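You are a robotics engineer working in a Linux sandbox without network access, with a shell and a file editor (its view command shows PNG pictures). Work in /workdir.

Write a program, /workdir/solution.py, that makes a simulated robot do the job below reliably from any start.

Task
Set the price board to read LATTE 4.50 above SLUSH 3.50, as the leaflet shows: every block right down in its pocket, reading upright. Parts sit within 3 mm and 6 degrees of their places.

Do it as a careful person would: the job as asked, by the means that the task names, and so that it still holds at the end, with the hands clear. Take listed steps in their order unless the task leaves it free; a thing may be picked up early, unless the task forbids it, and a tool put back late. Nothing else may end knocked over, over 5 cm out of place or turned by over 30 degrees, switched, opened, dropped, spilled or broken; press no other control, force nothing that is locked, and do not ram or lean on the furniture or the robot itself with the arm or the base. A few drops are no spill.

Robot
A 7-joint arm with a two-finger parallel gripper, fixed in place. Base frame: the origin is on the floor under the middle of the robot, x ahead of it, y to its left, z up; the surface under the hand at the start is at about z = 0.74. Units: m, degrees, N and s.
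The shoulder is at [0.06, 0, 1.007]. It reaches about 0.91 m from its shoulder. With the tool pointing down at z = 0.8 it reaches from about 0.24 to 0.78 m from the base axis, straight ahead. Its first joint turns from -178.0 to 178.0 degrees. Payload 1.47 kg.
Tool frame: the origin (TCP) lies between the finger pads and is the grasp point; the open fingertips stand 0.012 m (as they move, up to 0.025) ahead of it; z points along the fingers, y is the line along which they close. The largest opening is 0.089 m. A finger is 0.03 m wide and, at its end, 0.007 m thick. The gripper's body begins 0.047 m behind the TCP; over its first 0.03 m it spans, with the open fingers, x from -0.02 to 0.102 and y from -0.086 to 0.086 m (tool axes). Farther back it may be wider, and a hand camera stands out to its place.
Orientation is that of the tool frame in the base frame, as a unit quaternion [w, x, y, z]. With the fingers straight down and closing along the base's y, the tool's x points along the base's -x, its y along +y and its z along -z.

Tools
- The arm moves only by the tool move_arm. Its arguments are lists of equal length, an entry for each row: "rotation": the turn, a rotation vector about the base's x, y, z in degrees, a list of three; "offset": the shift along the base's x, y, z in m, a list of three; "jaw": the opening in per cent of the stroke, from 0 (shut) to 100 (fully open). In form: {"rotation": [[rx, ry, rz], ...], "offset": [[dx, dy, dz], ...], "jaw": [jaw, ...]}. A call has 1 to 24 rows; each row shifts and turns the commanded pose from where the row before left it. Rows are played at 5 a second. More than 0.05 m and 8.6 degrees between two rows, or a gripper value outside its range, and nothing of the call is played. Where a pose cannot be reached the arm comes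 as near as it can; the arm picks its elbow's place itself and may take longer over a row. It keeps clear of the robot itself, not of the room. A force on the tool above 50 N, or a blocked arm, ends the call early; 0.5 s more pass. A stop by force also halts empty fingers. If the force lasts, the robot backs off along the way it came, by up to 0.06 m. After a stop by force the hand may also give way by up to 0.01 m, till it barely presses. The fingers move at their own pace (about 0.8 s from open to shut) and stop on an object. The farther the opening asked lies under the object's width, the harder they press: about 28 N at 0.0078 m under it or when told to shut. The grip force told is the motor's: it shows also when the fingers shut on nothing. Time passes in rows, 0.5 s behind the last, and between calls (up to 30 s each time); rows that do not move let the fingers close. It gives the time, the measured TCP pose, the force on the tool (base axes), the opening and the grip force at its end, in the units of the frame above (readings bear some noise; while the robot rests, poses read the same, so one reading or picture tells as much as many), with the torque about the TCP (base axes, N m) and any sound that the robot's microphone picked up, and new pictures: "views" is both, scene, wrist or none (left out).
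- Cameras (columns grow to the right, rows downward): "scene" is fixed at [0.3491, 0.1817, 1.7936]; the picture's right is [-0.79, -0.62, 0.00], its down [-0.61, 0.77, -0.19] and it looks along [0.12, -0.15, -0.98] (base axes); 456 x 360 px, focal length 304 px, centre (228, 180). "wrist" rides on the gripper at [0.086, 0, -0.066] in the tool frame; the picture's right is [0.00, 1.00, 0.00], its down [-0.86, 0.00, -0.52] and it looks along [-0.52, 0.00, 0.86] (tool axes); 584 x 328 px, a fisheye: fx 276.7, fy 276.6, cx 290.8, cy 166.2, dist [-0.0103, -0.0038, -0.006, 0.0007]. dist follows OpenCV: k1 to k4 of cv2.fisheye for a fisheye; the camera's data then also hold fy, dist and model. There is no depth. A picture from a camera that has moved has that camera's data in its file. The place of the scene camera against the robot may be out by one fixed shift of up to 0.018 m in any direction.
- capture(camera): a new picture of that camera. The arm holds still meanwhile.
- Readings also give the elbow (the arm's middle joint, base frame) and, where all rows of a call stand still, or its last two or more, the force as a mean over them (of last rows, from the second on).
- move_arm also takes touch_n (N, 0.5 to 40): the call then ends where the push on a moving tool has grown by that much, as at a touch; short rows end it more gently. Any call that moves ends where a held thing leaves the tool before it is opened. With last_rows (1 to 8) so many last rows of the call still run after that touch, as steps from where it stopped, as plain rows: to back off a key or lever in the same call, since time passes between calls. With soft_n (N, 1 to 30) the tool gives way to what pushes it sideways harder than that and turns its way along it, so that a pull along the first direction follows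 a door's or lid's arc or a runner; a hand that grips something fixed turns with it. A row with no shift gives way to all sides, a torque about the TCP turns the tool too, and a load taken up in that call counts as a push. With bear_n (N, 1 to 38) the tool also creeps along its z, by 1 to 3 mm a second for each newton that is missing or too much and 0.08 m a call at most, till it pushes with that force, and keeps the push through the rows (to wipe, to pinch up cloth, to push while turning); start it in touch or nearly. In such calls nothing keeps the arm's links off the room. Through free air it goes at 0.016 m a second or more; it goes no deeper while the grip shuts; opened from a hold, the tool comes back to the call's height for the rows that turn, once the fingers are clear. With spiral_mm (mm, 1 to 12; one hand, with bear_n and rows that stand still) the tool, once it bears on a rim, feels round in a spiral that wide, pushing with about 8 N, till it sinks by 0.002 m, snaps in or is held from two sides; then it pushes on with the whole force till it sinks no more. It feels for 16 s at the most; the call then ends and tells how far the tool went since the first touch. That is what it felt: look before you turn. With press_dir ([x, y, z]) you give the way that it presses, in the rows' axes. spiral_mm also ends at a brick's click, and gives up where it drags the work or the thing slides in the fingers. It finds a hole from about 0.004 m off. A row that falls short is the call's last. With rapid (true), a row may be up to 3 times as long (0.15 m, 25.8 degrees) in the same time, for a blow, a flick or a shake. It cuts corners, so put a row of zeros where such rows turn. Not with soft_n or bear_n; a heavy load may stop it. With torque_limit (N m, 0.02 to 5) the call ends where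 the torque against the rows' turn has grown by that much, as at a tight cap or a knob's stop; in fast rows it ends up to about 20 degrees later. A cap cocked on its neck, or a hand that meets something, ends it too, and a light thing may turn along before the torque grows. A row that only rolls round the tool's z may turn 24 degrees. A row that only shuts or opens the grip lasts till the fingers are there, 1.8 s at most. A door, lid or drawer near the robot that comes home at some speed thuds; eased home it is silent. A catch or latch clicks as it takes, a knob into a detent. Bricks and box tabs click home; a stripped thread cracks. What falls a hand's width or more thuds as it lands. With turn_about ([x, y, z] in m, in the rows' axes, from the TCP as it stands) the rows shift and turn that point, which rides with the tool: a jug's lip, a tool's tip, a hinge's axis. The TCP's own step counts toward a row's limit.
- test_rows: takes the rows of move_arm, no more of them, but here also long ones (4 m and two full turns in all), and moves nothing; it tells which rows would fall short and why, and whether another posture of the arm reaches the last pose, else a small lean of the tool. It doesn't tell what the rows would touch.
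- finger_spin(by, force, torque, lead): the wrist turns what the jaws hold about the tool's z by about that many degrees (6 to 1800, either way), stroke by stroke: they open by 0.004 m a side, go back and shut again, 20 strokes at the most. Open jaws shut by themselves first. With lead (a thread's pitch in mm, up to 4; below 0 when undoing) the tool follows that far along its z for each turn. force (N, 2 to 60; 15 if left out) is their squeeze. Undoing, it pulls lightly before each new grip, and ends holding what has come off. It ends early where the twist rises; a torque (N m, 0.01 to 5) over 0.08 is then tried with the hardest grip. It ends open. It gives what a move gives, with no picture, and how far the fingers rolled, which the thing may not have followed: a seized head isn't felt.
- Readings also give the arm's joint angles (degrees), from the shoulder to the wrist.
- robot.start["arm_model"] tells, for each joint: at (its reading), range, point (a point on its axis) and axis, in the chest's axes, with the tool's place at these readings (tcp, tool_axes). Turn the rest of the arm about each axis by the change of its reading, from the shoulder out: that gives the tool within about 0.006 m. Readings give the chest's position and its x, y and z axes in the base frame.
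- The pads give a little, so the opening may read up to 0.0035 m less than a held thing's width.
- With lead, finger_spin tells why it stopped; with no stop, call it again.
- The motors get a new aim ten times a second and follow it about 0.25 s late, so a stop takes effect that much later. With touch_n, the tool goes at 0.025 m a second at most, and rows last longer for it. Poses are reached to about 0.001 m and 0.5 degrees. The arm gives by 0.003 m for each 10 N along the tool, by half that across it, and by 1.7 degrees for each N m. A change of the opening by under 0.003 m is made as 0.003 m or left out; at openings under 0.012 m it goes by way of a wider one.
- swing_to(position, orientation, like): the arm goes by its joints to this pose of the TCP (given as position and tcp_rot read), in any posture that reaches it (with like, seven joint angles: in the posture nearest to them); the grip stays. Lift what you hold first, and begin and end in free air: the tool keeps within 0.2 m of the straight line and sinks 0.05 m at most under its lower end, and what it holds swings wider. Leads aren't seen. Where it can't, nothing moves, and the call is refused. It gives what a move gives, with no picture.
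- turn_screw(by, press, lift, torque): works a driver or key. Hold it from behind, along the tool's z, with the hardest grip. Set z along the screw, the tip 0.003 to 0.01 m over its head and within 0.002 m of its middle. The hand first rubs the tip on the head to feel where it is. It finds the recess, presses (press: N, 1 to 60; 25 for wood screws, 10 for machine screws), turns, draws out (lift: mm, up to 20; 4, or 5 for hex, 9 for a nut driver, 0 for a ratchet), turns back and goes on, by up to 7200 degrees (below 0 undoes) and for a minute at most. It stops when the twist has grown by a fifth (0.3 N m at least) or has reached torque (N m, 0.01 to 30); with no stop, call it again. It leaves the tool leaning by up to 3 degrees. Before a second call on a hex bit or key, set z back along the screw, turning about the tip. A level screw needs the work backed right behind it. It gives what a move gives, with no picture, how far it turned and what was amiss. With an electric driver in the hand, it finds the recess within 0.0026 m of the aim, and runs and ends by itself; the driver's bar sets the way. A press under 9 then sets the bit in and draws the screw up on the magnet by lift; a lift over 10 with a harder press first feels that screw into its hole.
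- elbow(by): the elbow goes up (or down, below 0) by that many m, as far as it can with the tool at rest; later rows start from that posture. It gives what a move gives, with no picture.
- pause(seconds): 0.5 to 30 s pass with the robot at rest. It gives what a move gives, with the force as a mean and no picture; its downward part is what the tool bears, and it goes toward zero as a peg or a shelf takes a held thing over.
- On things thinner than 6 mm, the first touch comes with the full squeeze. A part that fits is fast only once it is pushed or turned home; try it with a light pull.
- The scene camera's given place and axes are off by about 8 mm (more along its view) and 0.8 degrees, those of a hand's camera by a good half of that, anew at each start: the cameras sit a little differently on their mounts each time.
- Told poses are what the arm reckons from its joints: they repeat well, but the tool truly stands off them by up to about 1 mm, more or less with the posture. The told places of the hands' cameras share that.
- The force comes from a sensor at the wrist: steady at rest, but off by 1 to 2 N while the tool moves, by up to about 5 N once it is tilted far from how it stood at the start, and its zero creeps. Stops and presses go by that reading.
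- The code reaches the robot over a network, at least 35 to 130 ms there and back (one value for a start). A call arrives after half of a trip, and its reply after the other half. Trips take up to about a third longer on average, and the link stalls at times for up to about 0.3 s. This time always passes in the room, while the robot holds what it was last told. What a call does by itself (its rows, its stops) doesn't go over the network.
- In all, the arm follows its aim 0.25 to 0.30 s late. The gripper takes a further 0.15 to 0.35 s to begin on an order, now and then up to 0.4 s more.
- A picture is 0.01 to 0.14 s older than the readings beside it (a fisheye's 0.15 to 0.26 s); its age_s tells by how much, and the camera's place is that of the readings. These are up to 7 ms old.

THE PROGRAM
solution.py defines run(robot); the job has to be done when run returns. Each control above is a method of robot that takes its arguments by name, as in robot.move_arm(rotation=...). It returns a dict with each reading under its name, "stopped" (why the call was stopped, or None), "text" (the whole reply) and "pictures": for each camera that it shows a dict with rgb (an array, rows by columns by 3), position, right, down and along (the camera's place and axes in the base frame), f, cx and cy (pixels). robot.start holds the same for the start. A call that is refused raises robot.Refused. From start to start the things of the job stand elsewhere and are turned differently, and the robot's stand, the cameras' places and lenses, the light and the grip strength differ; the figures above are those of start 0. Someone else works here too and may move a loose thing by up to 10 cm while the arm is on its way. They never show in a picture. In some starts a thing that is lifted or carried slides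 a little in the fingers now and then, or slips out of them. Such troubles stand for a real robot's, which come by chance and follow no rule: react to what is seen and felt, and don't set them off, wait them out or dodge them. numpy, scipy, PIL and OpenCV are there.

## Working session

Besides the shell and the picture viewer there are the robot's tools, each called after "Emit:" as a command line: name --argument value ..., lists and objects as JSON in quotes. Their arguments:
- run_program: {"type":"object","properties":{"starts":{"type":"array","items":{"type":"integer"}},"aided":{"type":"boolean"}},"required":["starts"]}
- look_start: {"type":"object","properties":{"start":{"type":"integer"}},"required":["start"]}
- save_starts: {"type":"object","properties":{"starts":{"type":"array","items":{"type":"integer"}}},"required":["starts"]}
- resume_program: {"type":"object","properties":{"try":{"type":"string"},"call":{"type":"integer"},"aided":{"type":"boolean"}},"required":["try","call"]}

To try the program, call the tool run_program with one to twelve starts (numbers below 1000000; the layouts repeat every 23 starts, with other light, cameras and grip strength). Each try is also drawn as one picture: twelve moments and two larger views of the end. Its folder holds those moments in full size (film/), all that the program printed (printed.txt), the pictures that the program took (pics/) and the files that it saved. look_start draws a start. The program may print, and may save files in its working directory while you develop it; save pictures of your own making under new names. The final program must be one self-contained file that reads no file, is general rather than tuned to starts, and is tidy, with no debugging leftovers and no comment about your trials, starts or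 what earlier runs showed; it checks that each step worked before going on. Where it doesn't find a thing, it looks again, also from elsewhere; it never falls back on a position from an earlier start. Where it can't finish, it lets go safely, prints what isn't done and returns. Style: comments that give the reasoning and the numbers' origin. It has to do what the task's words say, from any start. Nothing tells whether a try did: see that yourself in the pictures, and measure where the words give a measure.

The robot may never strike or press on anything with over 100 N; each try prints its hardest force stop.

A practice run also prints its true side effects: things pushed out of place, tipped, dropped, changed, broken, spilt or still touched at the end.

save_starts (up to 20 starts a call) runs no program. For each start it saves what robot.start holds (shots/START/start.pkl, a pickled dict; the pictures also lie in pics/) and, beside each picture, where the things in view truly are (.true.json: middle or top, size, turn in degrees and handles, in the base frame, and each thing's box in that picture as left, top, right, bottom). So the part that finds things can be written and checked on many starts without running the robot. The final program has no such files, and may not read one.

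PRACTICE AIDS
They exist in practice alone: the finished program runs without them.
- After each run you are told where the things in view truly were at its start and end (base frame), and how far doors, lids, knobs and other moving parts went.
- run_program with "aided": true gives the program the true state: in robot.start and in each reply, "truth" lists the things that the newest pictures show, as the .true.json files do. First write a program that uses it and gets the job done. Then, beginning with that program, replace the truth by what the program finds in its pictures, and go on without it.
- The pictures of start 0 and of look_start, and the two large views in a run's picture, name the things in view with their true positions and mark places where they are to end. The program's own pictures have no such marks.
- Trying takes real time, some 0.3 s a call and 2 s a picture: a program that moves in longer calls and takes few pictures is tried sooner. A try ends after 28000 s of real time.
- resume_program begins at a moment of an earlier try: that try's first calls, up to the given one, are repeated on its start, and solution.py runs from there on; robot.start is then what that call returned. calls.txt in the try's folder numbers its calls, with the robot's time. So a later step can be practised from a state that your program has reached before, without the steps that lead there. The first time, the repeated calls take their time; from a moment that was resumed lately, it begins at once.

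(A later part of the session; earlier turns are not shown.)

View /workdir/v/s0.png

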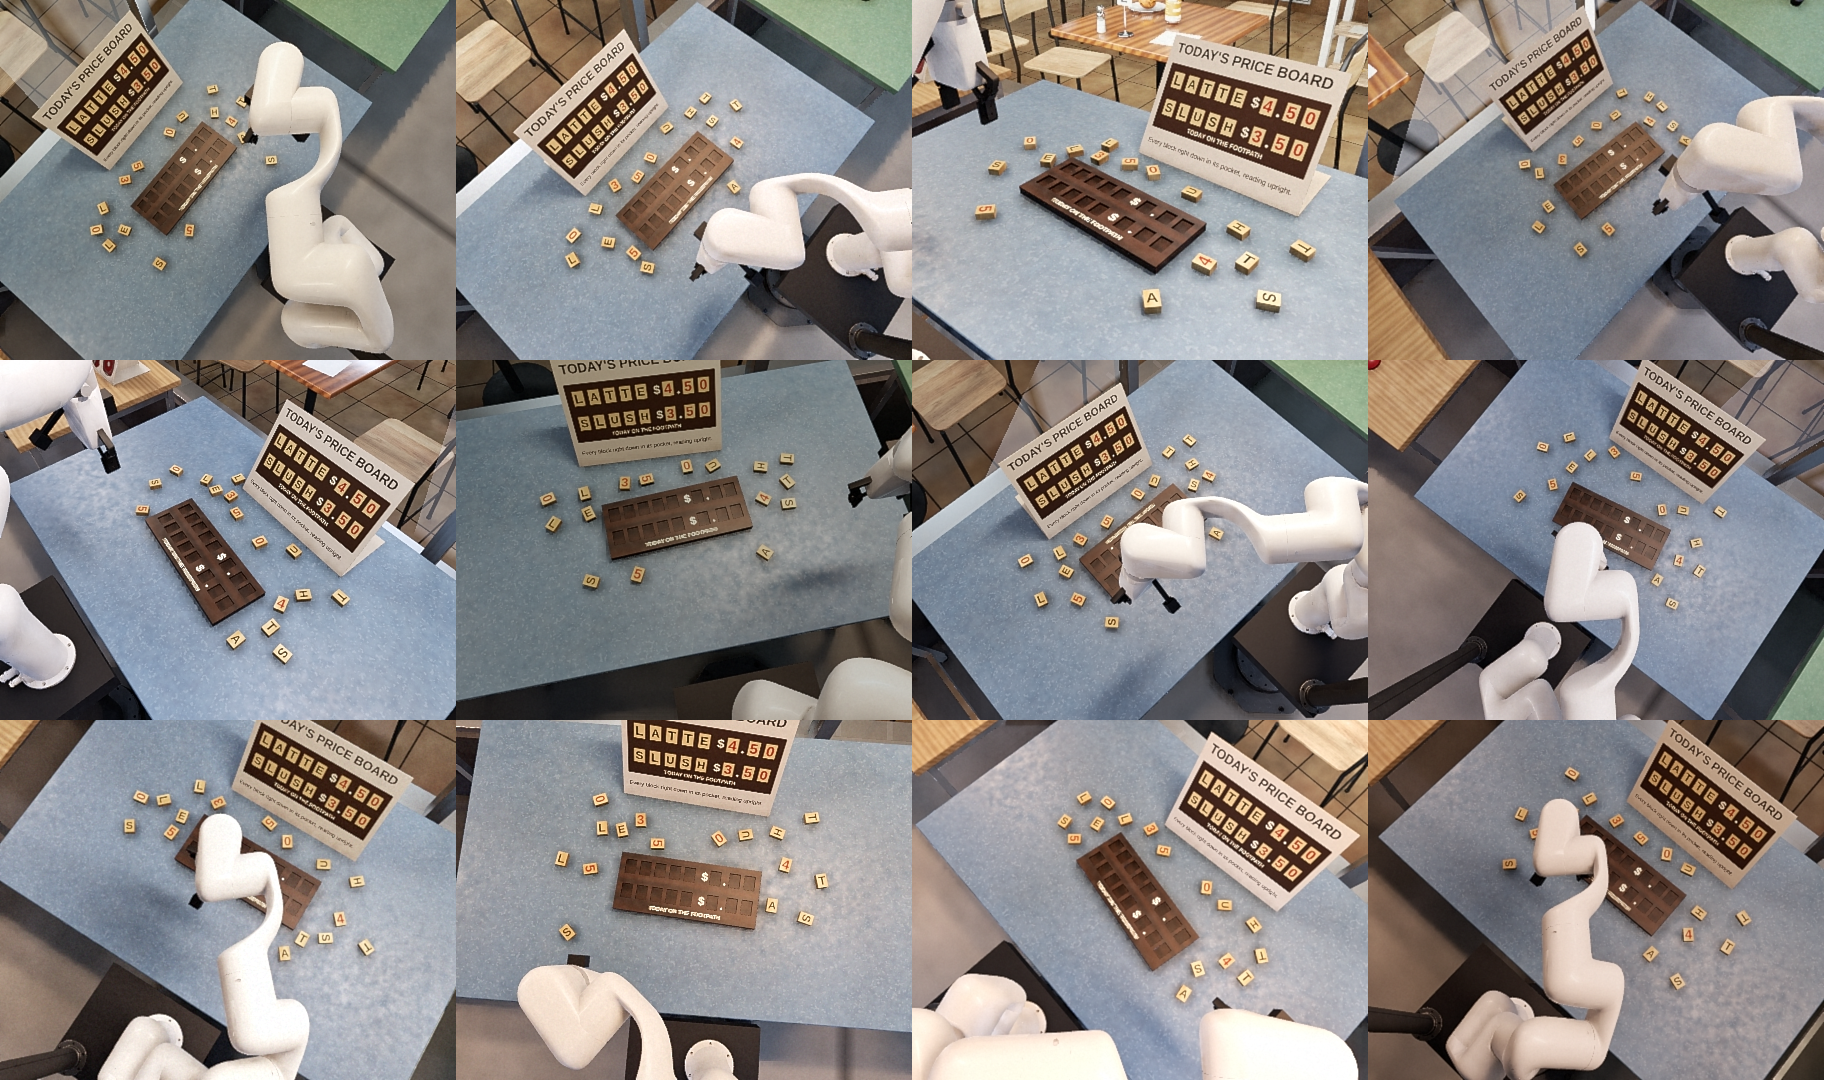

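View /workdir/v/s1.png

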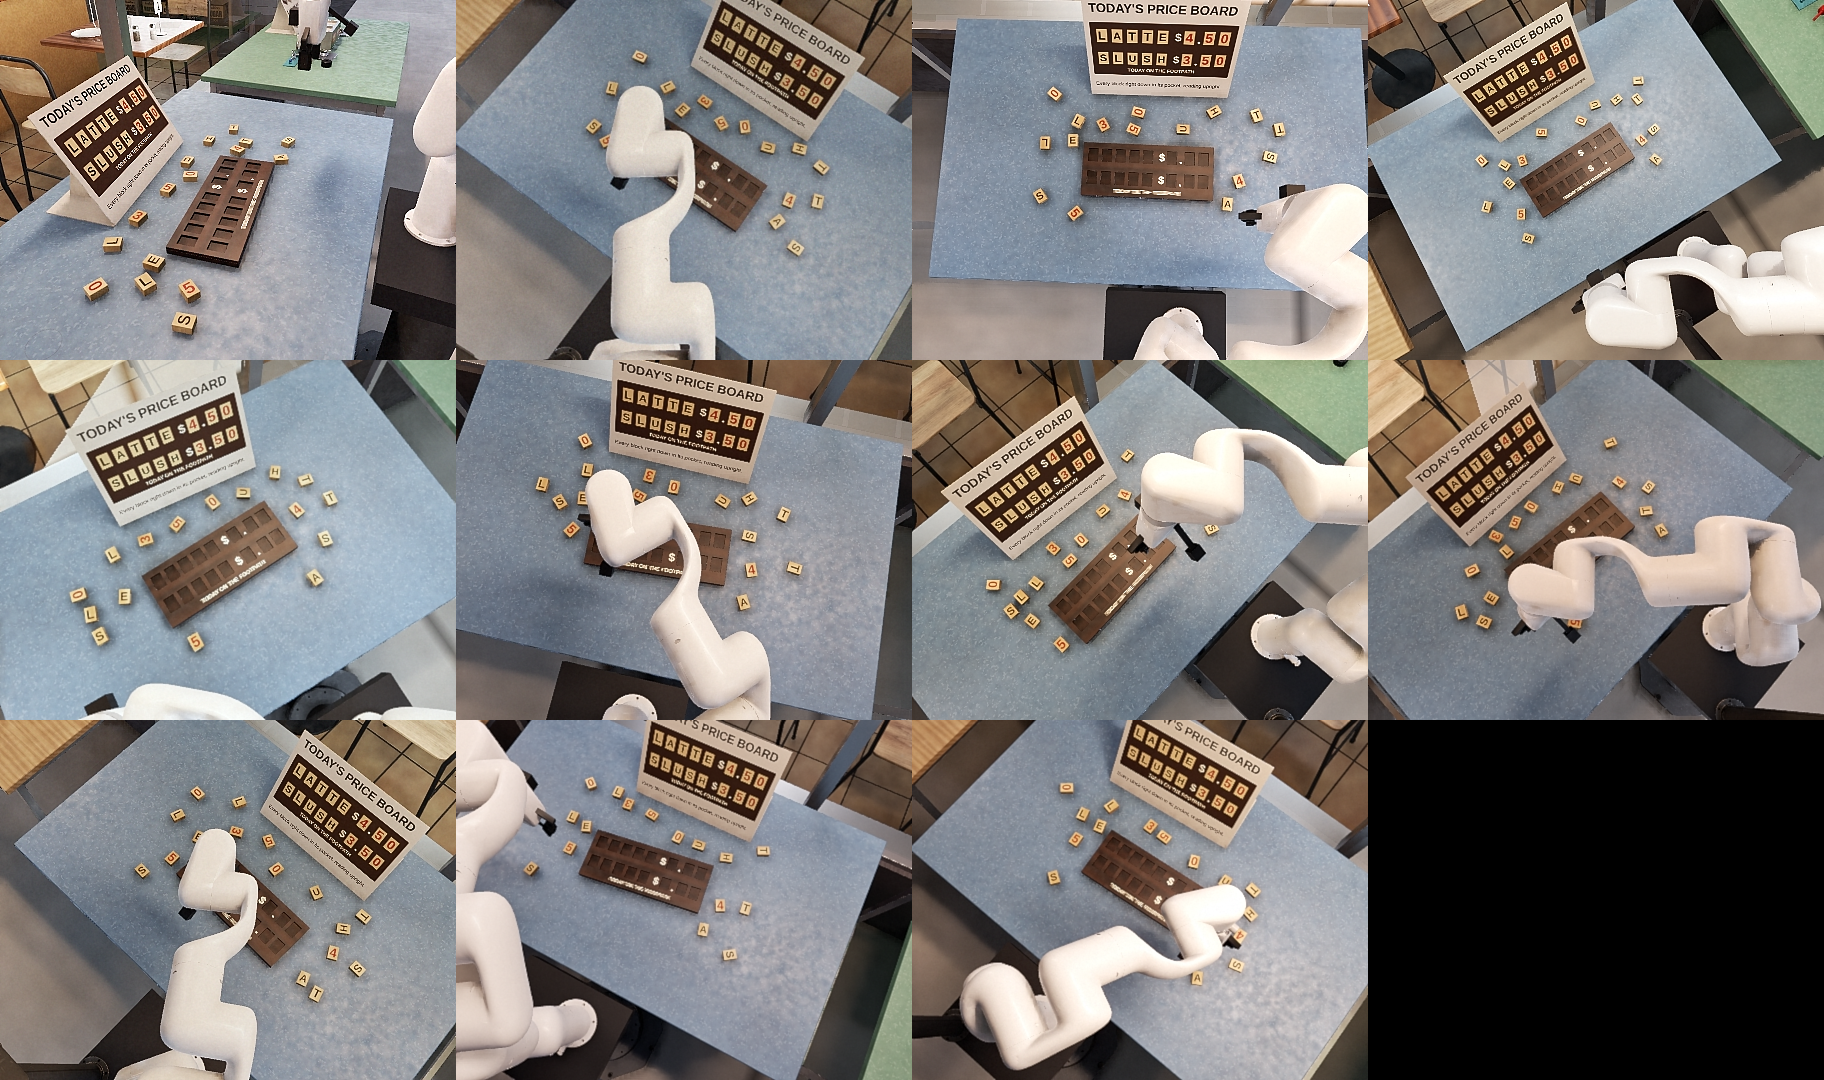

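View /workdir/v/w0.png

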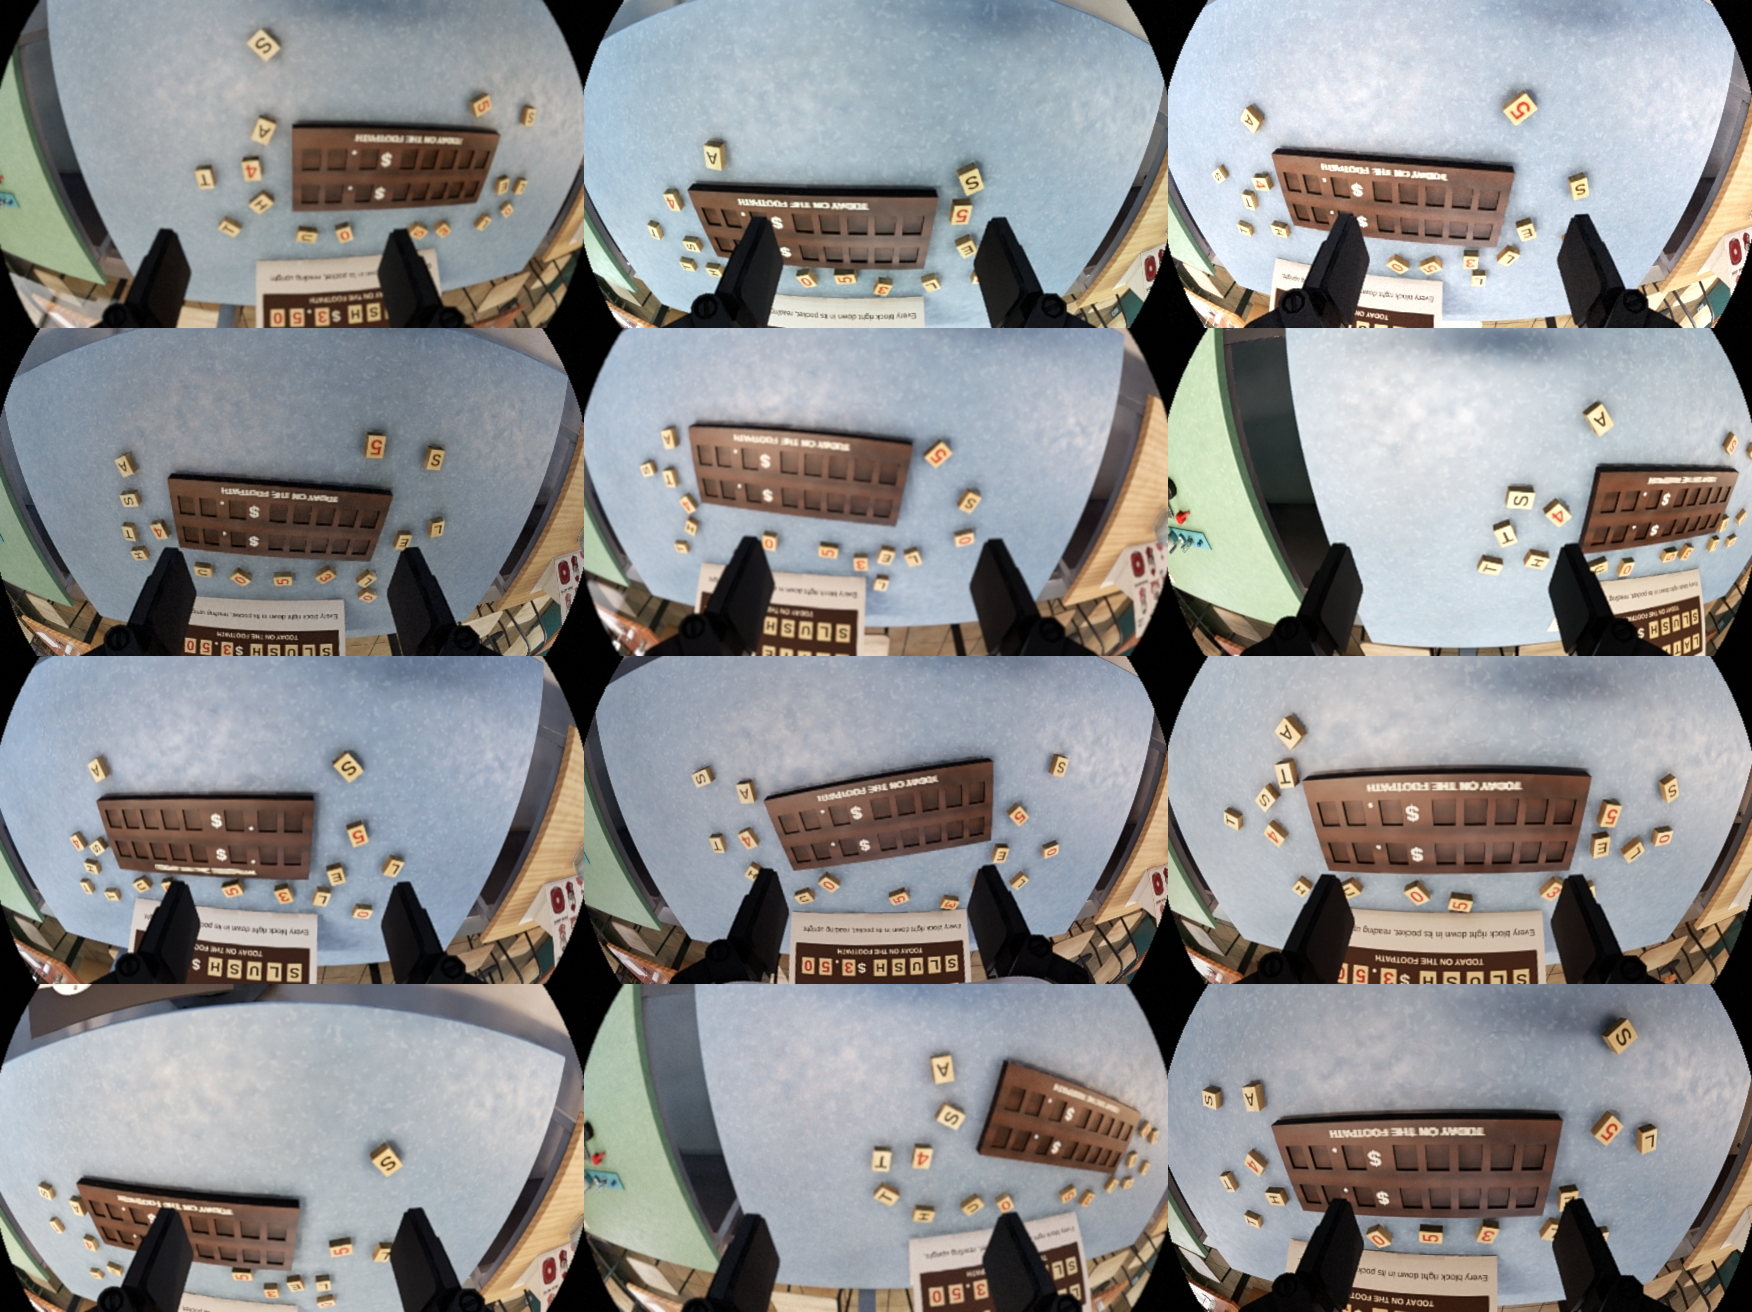

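```bash
cd /workdir; cat > solution.py <<'EOF'
import numpy as np, pickle
from scipy.spatial.transform import Rotation as Rot
LOG=[]
def R_of(psi,tilt=0.):
    # heading of tool x; tilt>0 leans the fingers towards the camera side
    return (Rot.from_euler('z',psi,degrees=True)*Rot.from_euler('y',-tilt,degrees=True)*Rot.from_euler('x',180,degrees=True))
def q(R):
    x,y,z,w=R.as_quat(); return [w,x,y,z]
class A:
    def __init__(s,robot):
        s.r=robot; s.take(robot.start); s.jaw=100
    def take(s,d,tag=''):
        s.d=d; s.p=np.array(d['position']); w,x,y,z=d['tcp_rot']; s.R=Rot.from_quat([x,y,z,w])
        LOG.append((tag,{k:v for k,v in d.items()}))
        print(tag,d['t'],d['position'],d['tcp_rot'],d['joint angles'],d['force'],d['width'],d['stopped'])
    def go(s,p,R=None,jaw=None,tag='',**k):
        R=R or s.R
        if jaw is not None: s.jaw=jaw
        dp=np.array(p)-s.p; rv=(R*s.R.inv()).as_rotvec(degrees=True)
        n=int(max(1,np.ceil(np.linalg.norm(dp)/.04),np.ceil(np.linalg.norm(rv)/8)))
        d=s.r.move_arm(rotation=[list(rv/n)]*n+[[0,0,0]],offset=[list(dp/n)]*n+[[0,0,0]],jaw=[s.jaw]*(n+1),**k)
        s.take(d,tag); print('   want',np.round(p,4),np.round(q(R),3))
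        return d
def run(robot):
    a=A(robot)
    print(robot.start.get('truth'))
    try:
        d=robot.swing_to(position=[.45,.05,1.0],orientation=q(R_of(0,0)),like=[0,0,0,100,0,80,0]); a.take(d,'swing'); print(d['text'])
        d=a.go([.6,.09,.95],R_of(0,30),tag='survey',views='both'); print(d['text'])
        a.go([.6,.35,.95],R_of(0,30),tag='survey',views='wrist')
        a.go([.6,.09,.83],R_of(0,30),tag='near',views='wrist')
        a.go([.6,.09,.83],R_of(0,0),tag='near',views='wrist')
        a.go([.6,.09,.83],R_of(90,0),tag='near',views='wrist',jaw=43)
        a.go([.6,.09,.80],R_of(90,0),tag='near',views='wrist',jaw=43)
        a.go([.6,.09,.83],R_of(0,0),tag='near')
        a.go([.6,.09,.83],R_of(-90,0),tag='near',views='wrist')
        a.go([.396,-.145,.83],R_of(-46,0),tag='S',views='wrist',jaw=60)
        a.go([.396,-.145,.79],R_of(-46,0),tag='S',views='wrist',jaw=60)
        a.go([.396,-.145,.83],R_of(-46,0),tag='S')
        a.go([.40,.03,.83],R_of(0,0),tag='S')
        for jaw in (100,60,50,43,31,0):
            a.go([.40,.03,.78],R_of(0,0),jaw=jaw,tag='pre')
            robot.pause(seconds=.5)
            d=a.go([.40,.03,.745],R_of(0,0),tag='touch%d'%jaw,touch_n=3); print(d['text'])
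            a.take(robot.pause(seconds=.5),'pause')
        a.go([.40,.03,.85],R_of(0,0),jaw=100,tag='up')
    finally:
        pickle.dump(LOG,open('log.pkl','wb'))
EOF
```

```text
(no output)
```

Emit:
run_program --starts '[0]' --aided true

```text
start 0: the program ran to its end; ended at 60 s after 38 calls; force stops 0; side effects: none; picture: runs/004_start0/film.png
truly, at the start (base frame, m): price board middle [0.597, 0.089, 0.751], turned -90.0 degrees; letter block middle [0.747, 0.346, 0.749], turned -116.0 degrees; letter block middle [0.525, -0.15, 0.749], turned -114.0 degrees; letter block middle [0.728, -0.229, 0.749], turned 143.0 degrees; letter block middle [0.612, -0.257, 0.749], turned -86.0 degrees; letter block middle [0.64, 0.356, 0.749], turned -72.0 degrees; number block middle [0.595, -0.173, 0.749], turned -86.0 degrees; number block middle [0.752, 0.162, 0.749], turned 151.0 degrees; number block middle [0.715, 0.414, 0.749], turned 141.0 degrees; letter block middle [0.396, -0.145, 0.749], turned -46.0 degrees; letter block middle [0.646, 0.426, 0.749], turned -93.0 degrees; letter block middle [0.748, -0.078, 0.749], turned -11.0 degrees; letter block middle [0.475, 0.366, 0.749], turned -84.0 degrees; letter block middle [0.665, -0.162, 0.749], turned -138.0 degrees; number block middle [0.754, 0.226, 0.749], turned 140.0 degrees; number block middle [0.467, 0.221, 0.749], turned 32.0 degrees
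truly, at the end (base frame, m): price board middle [0.597, 0.089, 0.751], turned -90.0 degrees; letter block middle [0.747, 0.346, 0.749], turned -116.0 degrees; letter block middle [0.525, -0.15, 0.749], turned -114.0 degrees; letter block middle [0.728, -0.229, 0.749], turned 143.0 degrees; letter block middle [0.612, -0.257, 0.749], turned -86.0 degrees; letter block middle [0.64, 0.356, 0.749], turned -72.0 degrees; number block middle [0.595, -0.173, 0.749], turned -86.0 degrees; number block middle [0.752, 0.162, 0.749], turned 151.0 degrees; number block middle [0.715, 0.414, 0.749], turned 141.0 degrees; letter block middle [0.396, -0.145, 0.749], turned -46.0 degrees; letter block middle [0.646, 0.426, 0.749], turned -93.0 degrees; letter block middle [0.748, -0.078, 0.749], turned -11.0 degrees; letter block middle [0.475, 0.366, 0.749], turned -84.0 degrees; letter block middle [0.665, -0.162, 0.749], turned -138.0 degrees; number block middle [0.754, 0.226, 0.749], turned 140.0 degrees; number block middle [0.467, 0.221, 0.749], turned 32.0 degrees
, 0.0299, 0.7797] [0.0, 1.0, -0.002, 0.0] [-4.3, -1.2, 9.3, 155.4, 0.5, 25.9, 4.8] [0.1, 0.2, 0.0] 0.028 None
   want [0.4  0.03 0.78] [0. 1. 0. 0.]
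touch31 52.3 [0.4002, 0.0301, 0.7649] [0.0, 1.0, 0.002, -0.001] [-4.3, 2.0, 9.2, 155.4, -0.8, 22.7, 5.4] [-2.2, -0.1, 6.1] 0.028 stopped in row 1: the force on the tool changed by as much as was asked; the commanded pose now lies on the row's line, as far along as the tool got
   want [0.4   0.03  0.745] [0. 1. 0. 0.]
t: 52.3
position: [0.4002, 0.0301, 0.7649]
tcp_rot: [0.0, 1.0, 0.002, -0.001]
force: [-2.2, -0.1, 6.1]
torque: [0.02, -0.05, -0.01]
width: 0.028
gripper_force: 0.0
joint angles: [-4.3, 2.0, 9.2, 155.4, -0.8, 22.7, 5.4]
elbow: [0.1219, 0.004, 1.298]
joints allow a turn about the tool's z of: [170.0, -180.0]
chest position: [-0.0001, -0.0001, 1.0073]
chest axes: [[1.0, 0.0, 0.0], [0.0, 1.0, 0.0], [0.0, 0.0, 1.0]]
stopped in row 1: the force on the tool changed by as much as was asked; the commanded pose now lies on the row's line, as far along as the tool got
pause 53.4 [0.4001, 0.0301, 0.765] [0.0, 1.0, 0.003, -0.001] [-4.3, 1.9, 9.2, 155.5, -0.8, 22.7, 5.4] [0.3, -0.1, 0.2] 0.028 None
pre 54.9 [0.4, 0.0298, 0.7797] [0.0, 1.0, -0.003, -0.001] [-4.2, -1.2, 9.3, 155.3, 0.5, 26.0, 4.9] [0.2, 0.0, -0.1] 0.0 None
   want [0.4  0.03 0.78] [0. 1. 0. 0.]
touch0 57.5 [0.4003, 0.0302, 0.7643] [0.0, 1.0, -0.003, -0.002] [-4.3, 2.2, 9.2, 155.3, -0.8, 22.7, 5.9] [0.1, 0.0, 0.1] 0.0 stopped in row 1: the force on the tool changed by as much as was asked; the commanded pose now lies on the row's line, as far along as the tool got
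   want [0.4   0.03  0.745] [0. 1. 0. 0.]
t: 57.5
position: [0.4003, 0.0302, 0.7643]
tcp_rot: [0.0, 1.0, -0.003, -0.002]
force: [0.1, 0.0, 0.1]
torque: [0.01, 0.0, 0.0]
width: 0.0
gripper_force: 22.4
joint angles: [-4.3, 2.2, 9.2, 155.3, -0.8, 22.7, 5.9]
elbow: [0.123, 0.004, 1.2981]
joints allow a turn about the tool's z of: [170.0, -180.0]
chest position: [-0.0001, -0.0001, 1.0073]
chest axes: [[1.0, 0.0, 0.0], [0.0, 1.0, 0.0], [0.0, 0.0, 1.0]]
stopped in row 1: the force on the tool changed by as much as was asked; the commanded pose now lies on the row's line, as far along as the tool got
pause 58.6 [0.4003, 0.0303, 0.7643] [0.0, 1.0, -0.003, -0.001] [-4.3, 2.1, 9.2, 155.4, -0.8, 22.6, 5.9] [0.1, 0.0, 0.2] 0.0 None
up 60.0 [0.3998, 0.0297, 0.8503] [0.003, 1.0, 0.003, 0.002] [-3.6, -13.9, 9.0, 152.7, 2.8, 41.0, 2.7] [0.1, -0.1, 0.0] 0.0888 None
   want [0.4  0.03 0.85] [0. 1. 0. 0.]
```

```bash
cd /workdir; ls runs/004_start0 runs/004_start0/pics; cat runs/004_start0/calls.txt | head -20 | cut -c1-200; grep -E "^(swing|survey|near|S|pre|touch|pause|up)" runs/004_start0/printed.txt | cut -c1-190
```

```text
runs/004_start0:
calls.txt
film
film.png
log.pkl
pics
printed.txt
solution.py

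runs/004_start0/pics:
000_scene.json
000_scene.png
000_wrist.json
000_wrist.png
002_scene.json
002_scene.png
002_wrist.json
002_wrist.png
003_wrist.json
003_wrist.png
004_wrist.json
004_wrist.png
005_wrist.json
005_wrist.png
007_wrist.json
007_wrist.png
008_wrist.json
008_wrist.png
011_wrist.json
011_wrist.png
012_wrist.json
012_wrist.png
014_wrist.json
014_wrist.png
1 3.2 s swing_to
2 5.0 s move_arm
3 7.3 s move_arm
4 9.7 s move_arm
5 11.3 s move_arm
6 14.5 s move_arm
7 15.5 s move_arm
8 18.7 s move_arm
9 21.9 s move_arm
10 24.3 s move_arm
11 25.5 s move_arm
12 26.7 s move_arm
13 28.7 s move_arm
14 29.9 s move_arm
15 30.9 s pause
16 33.0 s move_arm
17 34.0 s pause
18 35.0 s move_arm
19 36.1 s pause
20 37.7 s move_arm
swing 3.2 [0.4502, 0.0494, 1.0] [0.0, 1.0, 0.001, -0.002] [4.5, -15.7, 2.4, 127.6, 0.7, 68.3, 6.5] [-0.1, -0.2, 0.0] 0.0888 None
survey 5.0 [0.6001, 0.0905, 0.9496] [0.001, 0.965, -0.002, 0.261] [3.1, 0.4, 6.6, 131.7, -15.6, 18.8, 23.4] [-0.2, 0.0, 0.0] 0.0888 None
survey 7.3 [0.6001, 0.3503, 0.95] [-0.001, 0.965, 0.003, 0.26] [24.2, 20.2, 14.3, 103.0, -37.6, 38.2, 62.4] [-0.1, 0.1, 0.1] 0.0888 None
near 9.7 [0.5998, 0.0903, 0.8304] [-0.002, 0.966, -0.003, 0.257] [5.2, 16.4, -0.7, 132.1, -48.1, 2.6, 52.4] [0.0, 0.1, 0.2] 0.0888 None
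near 11.3 [0.5996, 0.0898, 0.8303] [0.0, 1.0, 0.0, 0.001] [-11.9, 25.9, 23.5, 108.6, -13.6, 48.0, 18.7] [0.1, 0.0, 0.0] 0.0888 None
near 14.5 [0.6, 0.0899, 0.8302] [0.002, 0.706, 0.708, 0.002] [-26.1, 30.3, 39.9, 108.0, -24.9, 50.4, -63.9] [-0.2, -0.1, -0.1] 0.0376 None
near 15.5 [0.6002, 0.0894, 0.7997] [-0.001, 0.707, 0.707, -0.002] [-24.4, 33.6, 37.7, 108.2, -27.3, 47.7, -62.5] [-0.1, 0.0, -0.1] 0.0376 None
near 18.7 [0.6, 0.0913, 0.8303] [-0.002, 1.0, 0.001, 0.001] [-11.5, 25.9, 23.2, 108.5, -13.1, 48.0, 18.2] [-0.1, 0.0, -0.3] 0.0376 None
near 21.9 [0.6001, 0.0903, 0.8303] [0.0, -0.706, 0.708, 0.001] [1.5, 24.4, 8.8, 108.5, -4.8, 47.5, 102.9] [-0.1, 0.0, -0.1] 0.0376 None
S 24.3 [0.3955, -0.1454, 0.8302] [0.002, 0.921, -0.39, 0.0] [-21.3, -6.0, -2.1, 149.0, -0.7, 37.0, 23.1] [-0.1, 0.1, -0.1] 0.0536 None
S 25.5 [0.3966, -0.1447, 0.79] [-0.001, 0.921, -0.39, -0.001] [-21.1, 0.9, -2.2, 150.2, 0.4, 29.1, 22.3] [0.0, 0.0, -0.1] 0.0536 None
S 26.7 [0.396, -0.1448, 0.83] [-0.001, 0.921, -0.39, 0.0] [-21.1, -5.9, -2.3, 148.9, -0.1, 37.0, 22.6] [0.0, 0.0, -0.1] 0.0536 None
S 28.7 [0.4001, 0.0294, 0.8301] [0.001, 1.0, -0.003, -0.001] [-3.8, -10.6, 9.1, 153.6, 2.6, 37.0, 3.3] [-0.1, -0.1, -0.2] 0.0536 None
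pre 29.9 [0.4001, 0.0297, 0.7798] [0.001, 1.0, 0.001, 0.0] [-4.2, -1.2, 9.3, 155.4, 0.3, 25.8, 4.7] [0.1, -0.1, 0.1] 0.0888 None
touch100 33.0 [0.4003, 0.0307, 0.752] [0.0, 1.0, 0.002, 0.0] [-4.2, 4.7, 8.9, 155.5, -2.2, 19.8, 6.6] [0.1, -0.1, 1.0] 0.0888 stopped in row 2: the force on the tool changed by as much as wa
pause 34.0 [0.4002, 0.0307, 0.7521] [0.0, 1.0, 0.001, 0.001] [-4.2, 4.7, 8.9, 155.5, -2.3, 19.8, 6.7] [0.4, -0.1, 0.8] 0.0888 None
pre 35.0 [0.3996, 0.0303, 0.7802] [0.0, 1.0, 0.001, 0.001] [-4.3, -1.4, 9.5, 155.5, 0.5, 25.8, 4.7] [0.1, 0.0, -0.2] 0.0528 None
touch60 37.7 [0.3993, 0.0298, 0.7623] [0.0, 1.0, 0.001, 0.0] [-4.4, 2.4, 9.2, 155.6, -1.1, 22.0, 5.7] [0.1, 0.0, 0.2] 0.0528 stopped in row 1: the force on the tool changed by as much as was
pause 38.8 [0.3993, 0.0299, 0.7623] [0.0, 1.0, 0.001, 0.0] [-4.4, 2.4, 9.2, 155.7, -1.0, 22.0, 5.7] [0.0, -0.1, 0.6] 0.0528 None
pre 39.8 [0.4004, 0.0299, 0.78] [0.0, 1.0, 0.001, 0.001] [-4.3, -1.2, 9.4, 155.3, 0.5, 25.8, 4.6] [0.1, -0.1, -0.2] 0.0448 None
touch50 42.4 [0.4005, 0.03, 0.7634] [0.0, 1.0, 0.001, 0.0] [-4.4, 2.3, 9.2, 155.4, -1.0, 22.4, 5.7] [0.2, 0.1, 0.1] 0.0448 stopped in row 1: the force on the tool changed by as much as was a
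pause 43.5 [0.4005, 0.03, 0.7634] [0.0, 1.0, 0.001, 0.0] [-4.4, 2.3, 9.2, 155.4, -1.0, 22.3, 5.6] [0.2, -0.1, 0.4] 0.0448 None
pre 45.0 [0.4, 0.0297, 0.7794] [0.0, 1.0, -0.002, 0.0] [-4.3, -1.1, 9.4, 155.3, 0.5, 25.8, 4.8] [0.0, -0.2, -0.1] 0.0381 None
touch43 47.6 [0.3998, 0.0307, 0.7642] [0.0, 1.0, -0.002, -0.001] [-4.3, 2.1, 9.3, 155.5, -0.8, 22.6, 5.9] [0.1, 0.2, 0.7] 0.0376 stopped in row 1: the force on the tool changed by as much as
pause 48.7 [0.4001, 0.03, 0.7641] [0.0, 1.0, -0.002, 0.0] [-4.3, 2.1, 9.2, 155.5, -0.8, 22.5, 5.8] [0.2, 0.0, 0.1] 0.0381 None
pre 49.7 [0.3998, 0.0299, 0.7797] [0.0, 1.0, -0.002, 0.0] [-4.3, -1.2, 9.3, 155.4, 0.5, 25.9, 4.8] [0.1, 0.2, 0.0] 0.028 None
touch31 52.3 [0.4002, 0.0301, 0.7649] [0.0, 1.0, 0.002, -0.001] [-4.3, 2.0, 9.2, 155.4, -0.8, 22.7, 5.4] [-2.2, -0.1, 6.1] 0.028 stopped in row 1: the force on the tool changed by as much as
pause 53.4 [0.4001, 0.0301, 0.765] [0.0, 1.0, 0.003, -0.001] [-4.3, 1.9, 9.2, 155.5, -0.8, 22.7, 5.4] [0.3, -0.1, 0.2] 0.028 None
pre 54.9 [0.4, 0.0298, 0.7797] [0.0, 1.0, -0.003, -0.001] [-4.2, -1.2, 9.3, 155.3, 0.5, 26.0, 4.9] [0.2, 0.0, -0.1] 0.0 None
touch0 57.5 [0.4003, 0.0302, 0.7643] [0.0, 1.0, -0.003, -0.002] [-4.3, 2.2, 9.2, 155.3, -0.8, 22.7, 5.9] [0.1, 0.0, 0.1] 0.0 stopped in row 1: the force on the tool changed by as much as was
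pause 58.6 [0.4003, 0.0303, 0.7643] [0.0, 1.0, -0.003, -0.001] [-4.3, 2.1, 9.2, 155.4, -0.8, 22.6, 5.9] [0.1, 0.0, 0.2] 0.0 None
up 60.0 [0.3998, 0.0297, 0.8503] [0.003, 1.0, 0.003, 0.002] [-3.6, -13.9, 9.0, 152.7, 2.8, 41.0, 2.7] [0.1, -0.1, 0.0] 0.0888 None
```

View /workdir/runs/004_start0/film.png

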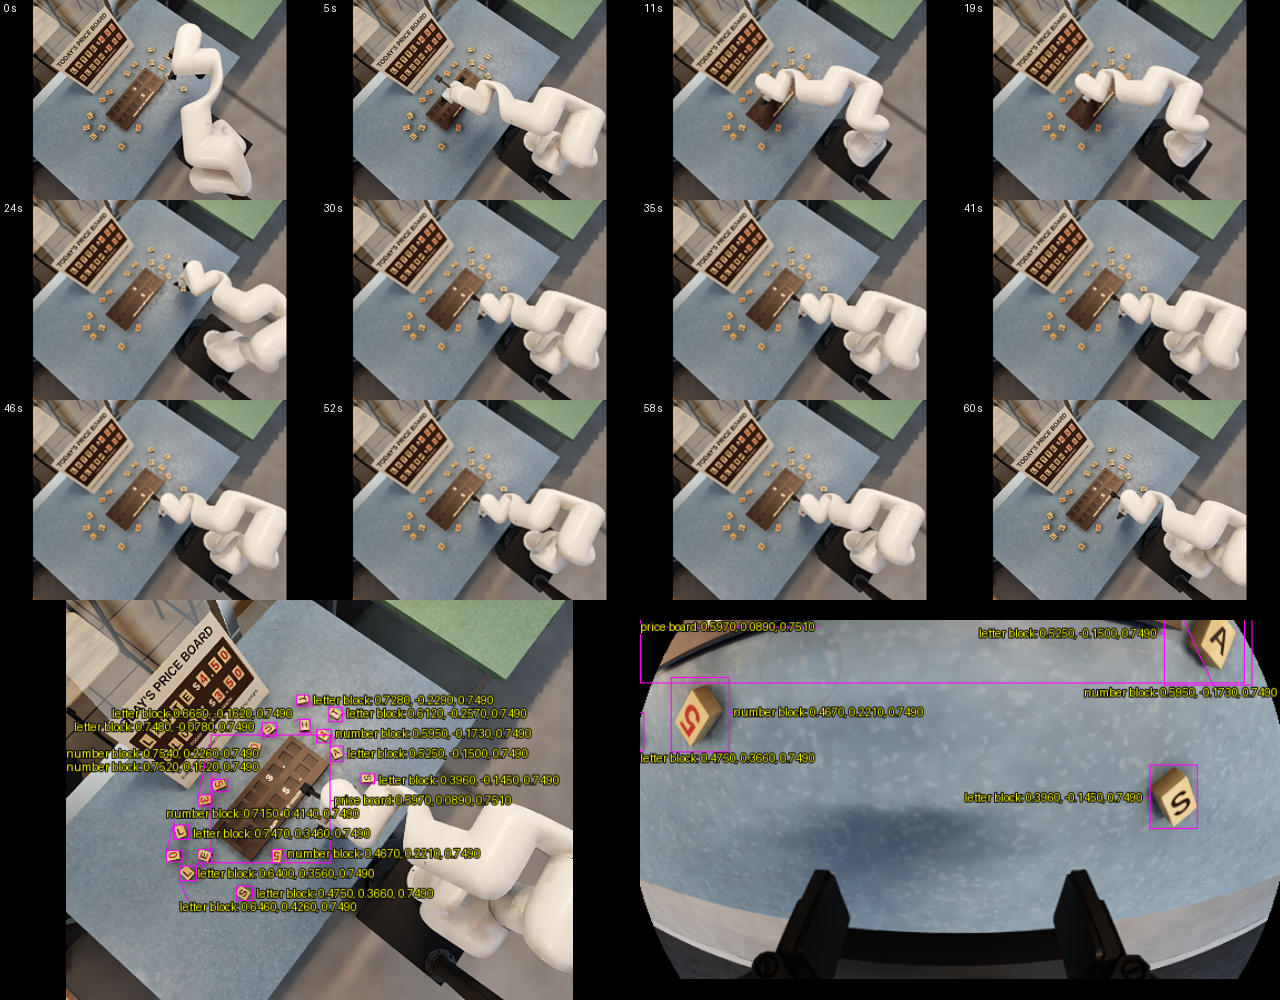

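```bash
cd /workdir; python3 -c "
import cv2,numpy as np
ims=[cv2.resize(cv2.imread(f'runs/004_start0/pics/{i:03d}_wrist.png'),None,fx=1.5,fy=1.5,interpolation=cv2.INTER_CUBIC) for i in (2,3,4,5,7,8,11,14)]
cv2.imwrite('v/a.png',np.vstack([np.hstack(ims[r*2:r*2+2]) for r in range(4)]))
"
```

```text
(no output)
```

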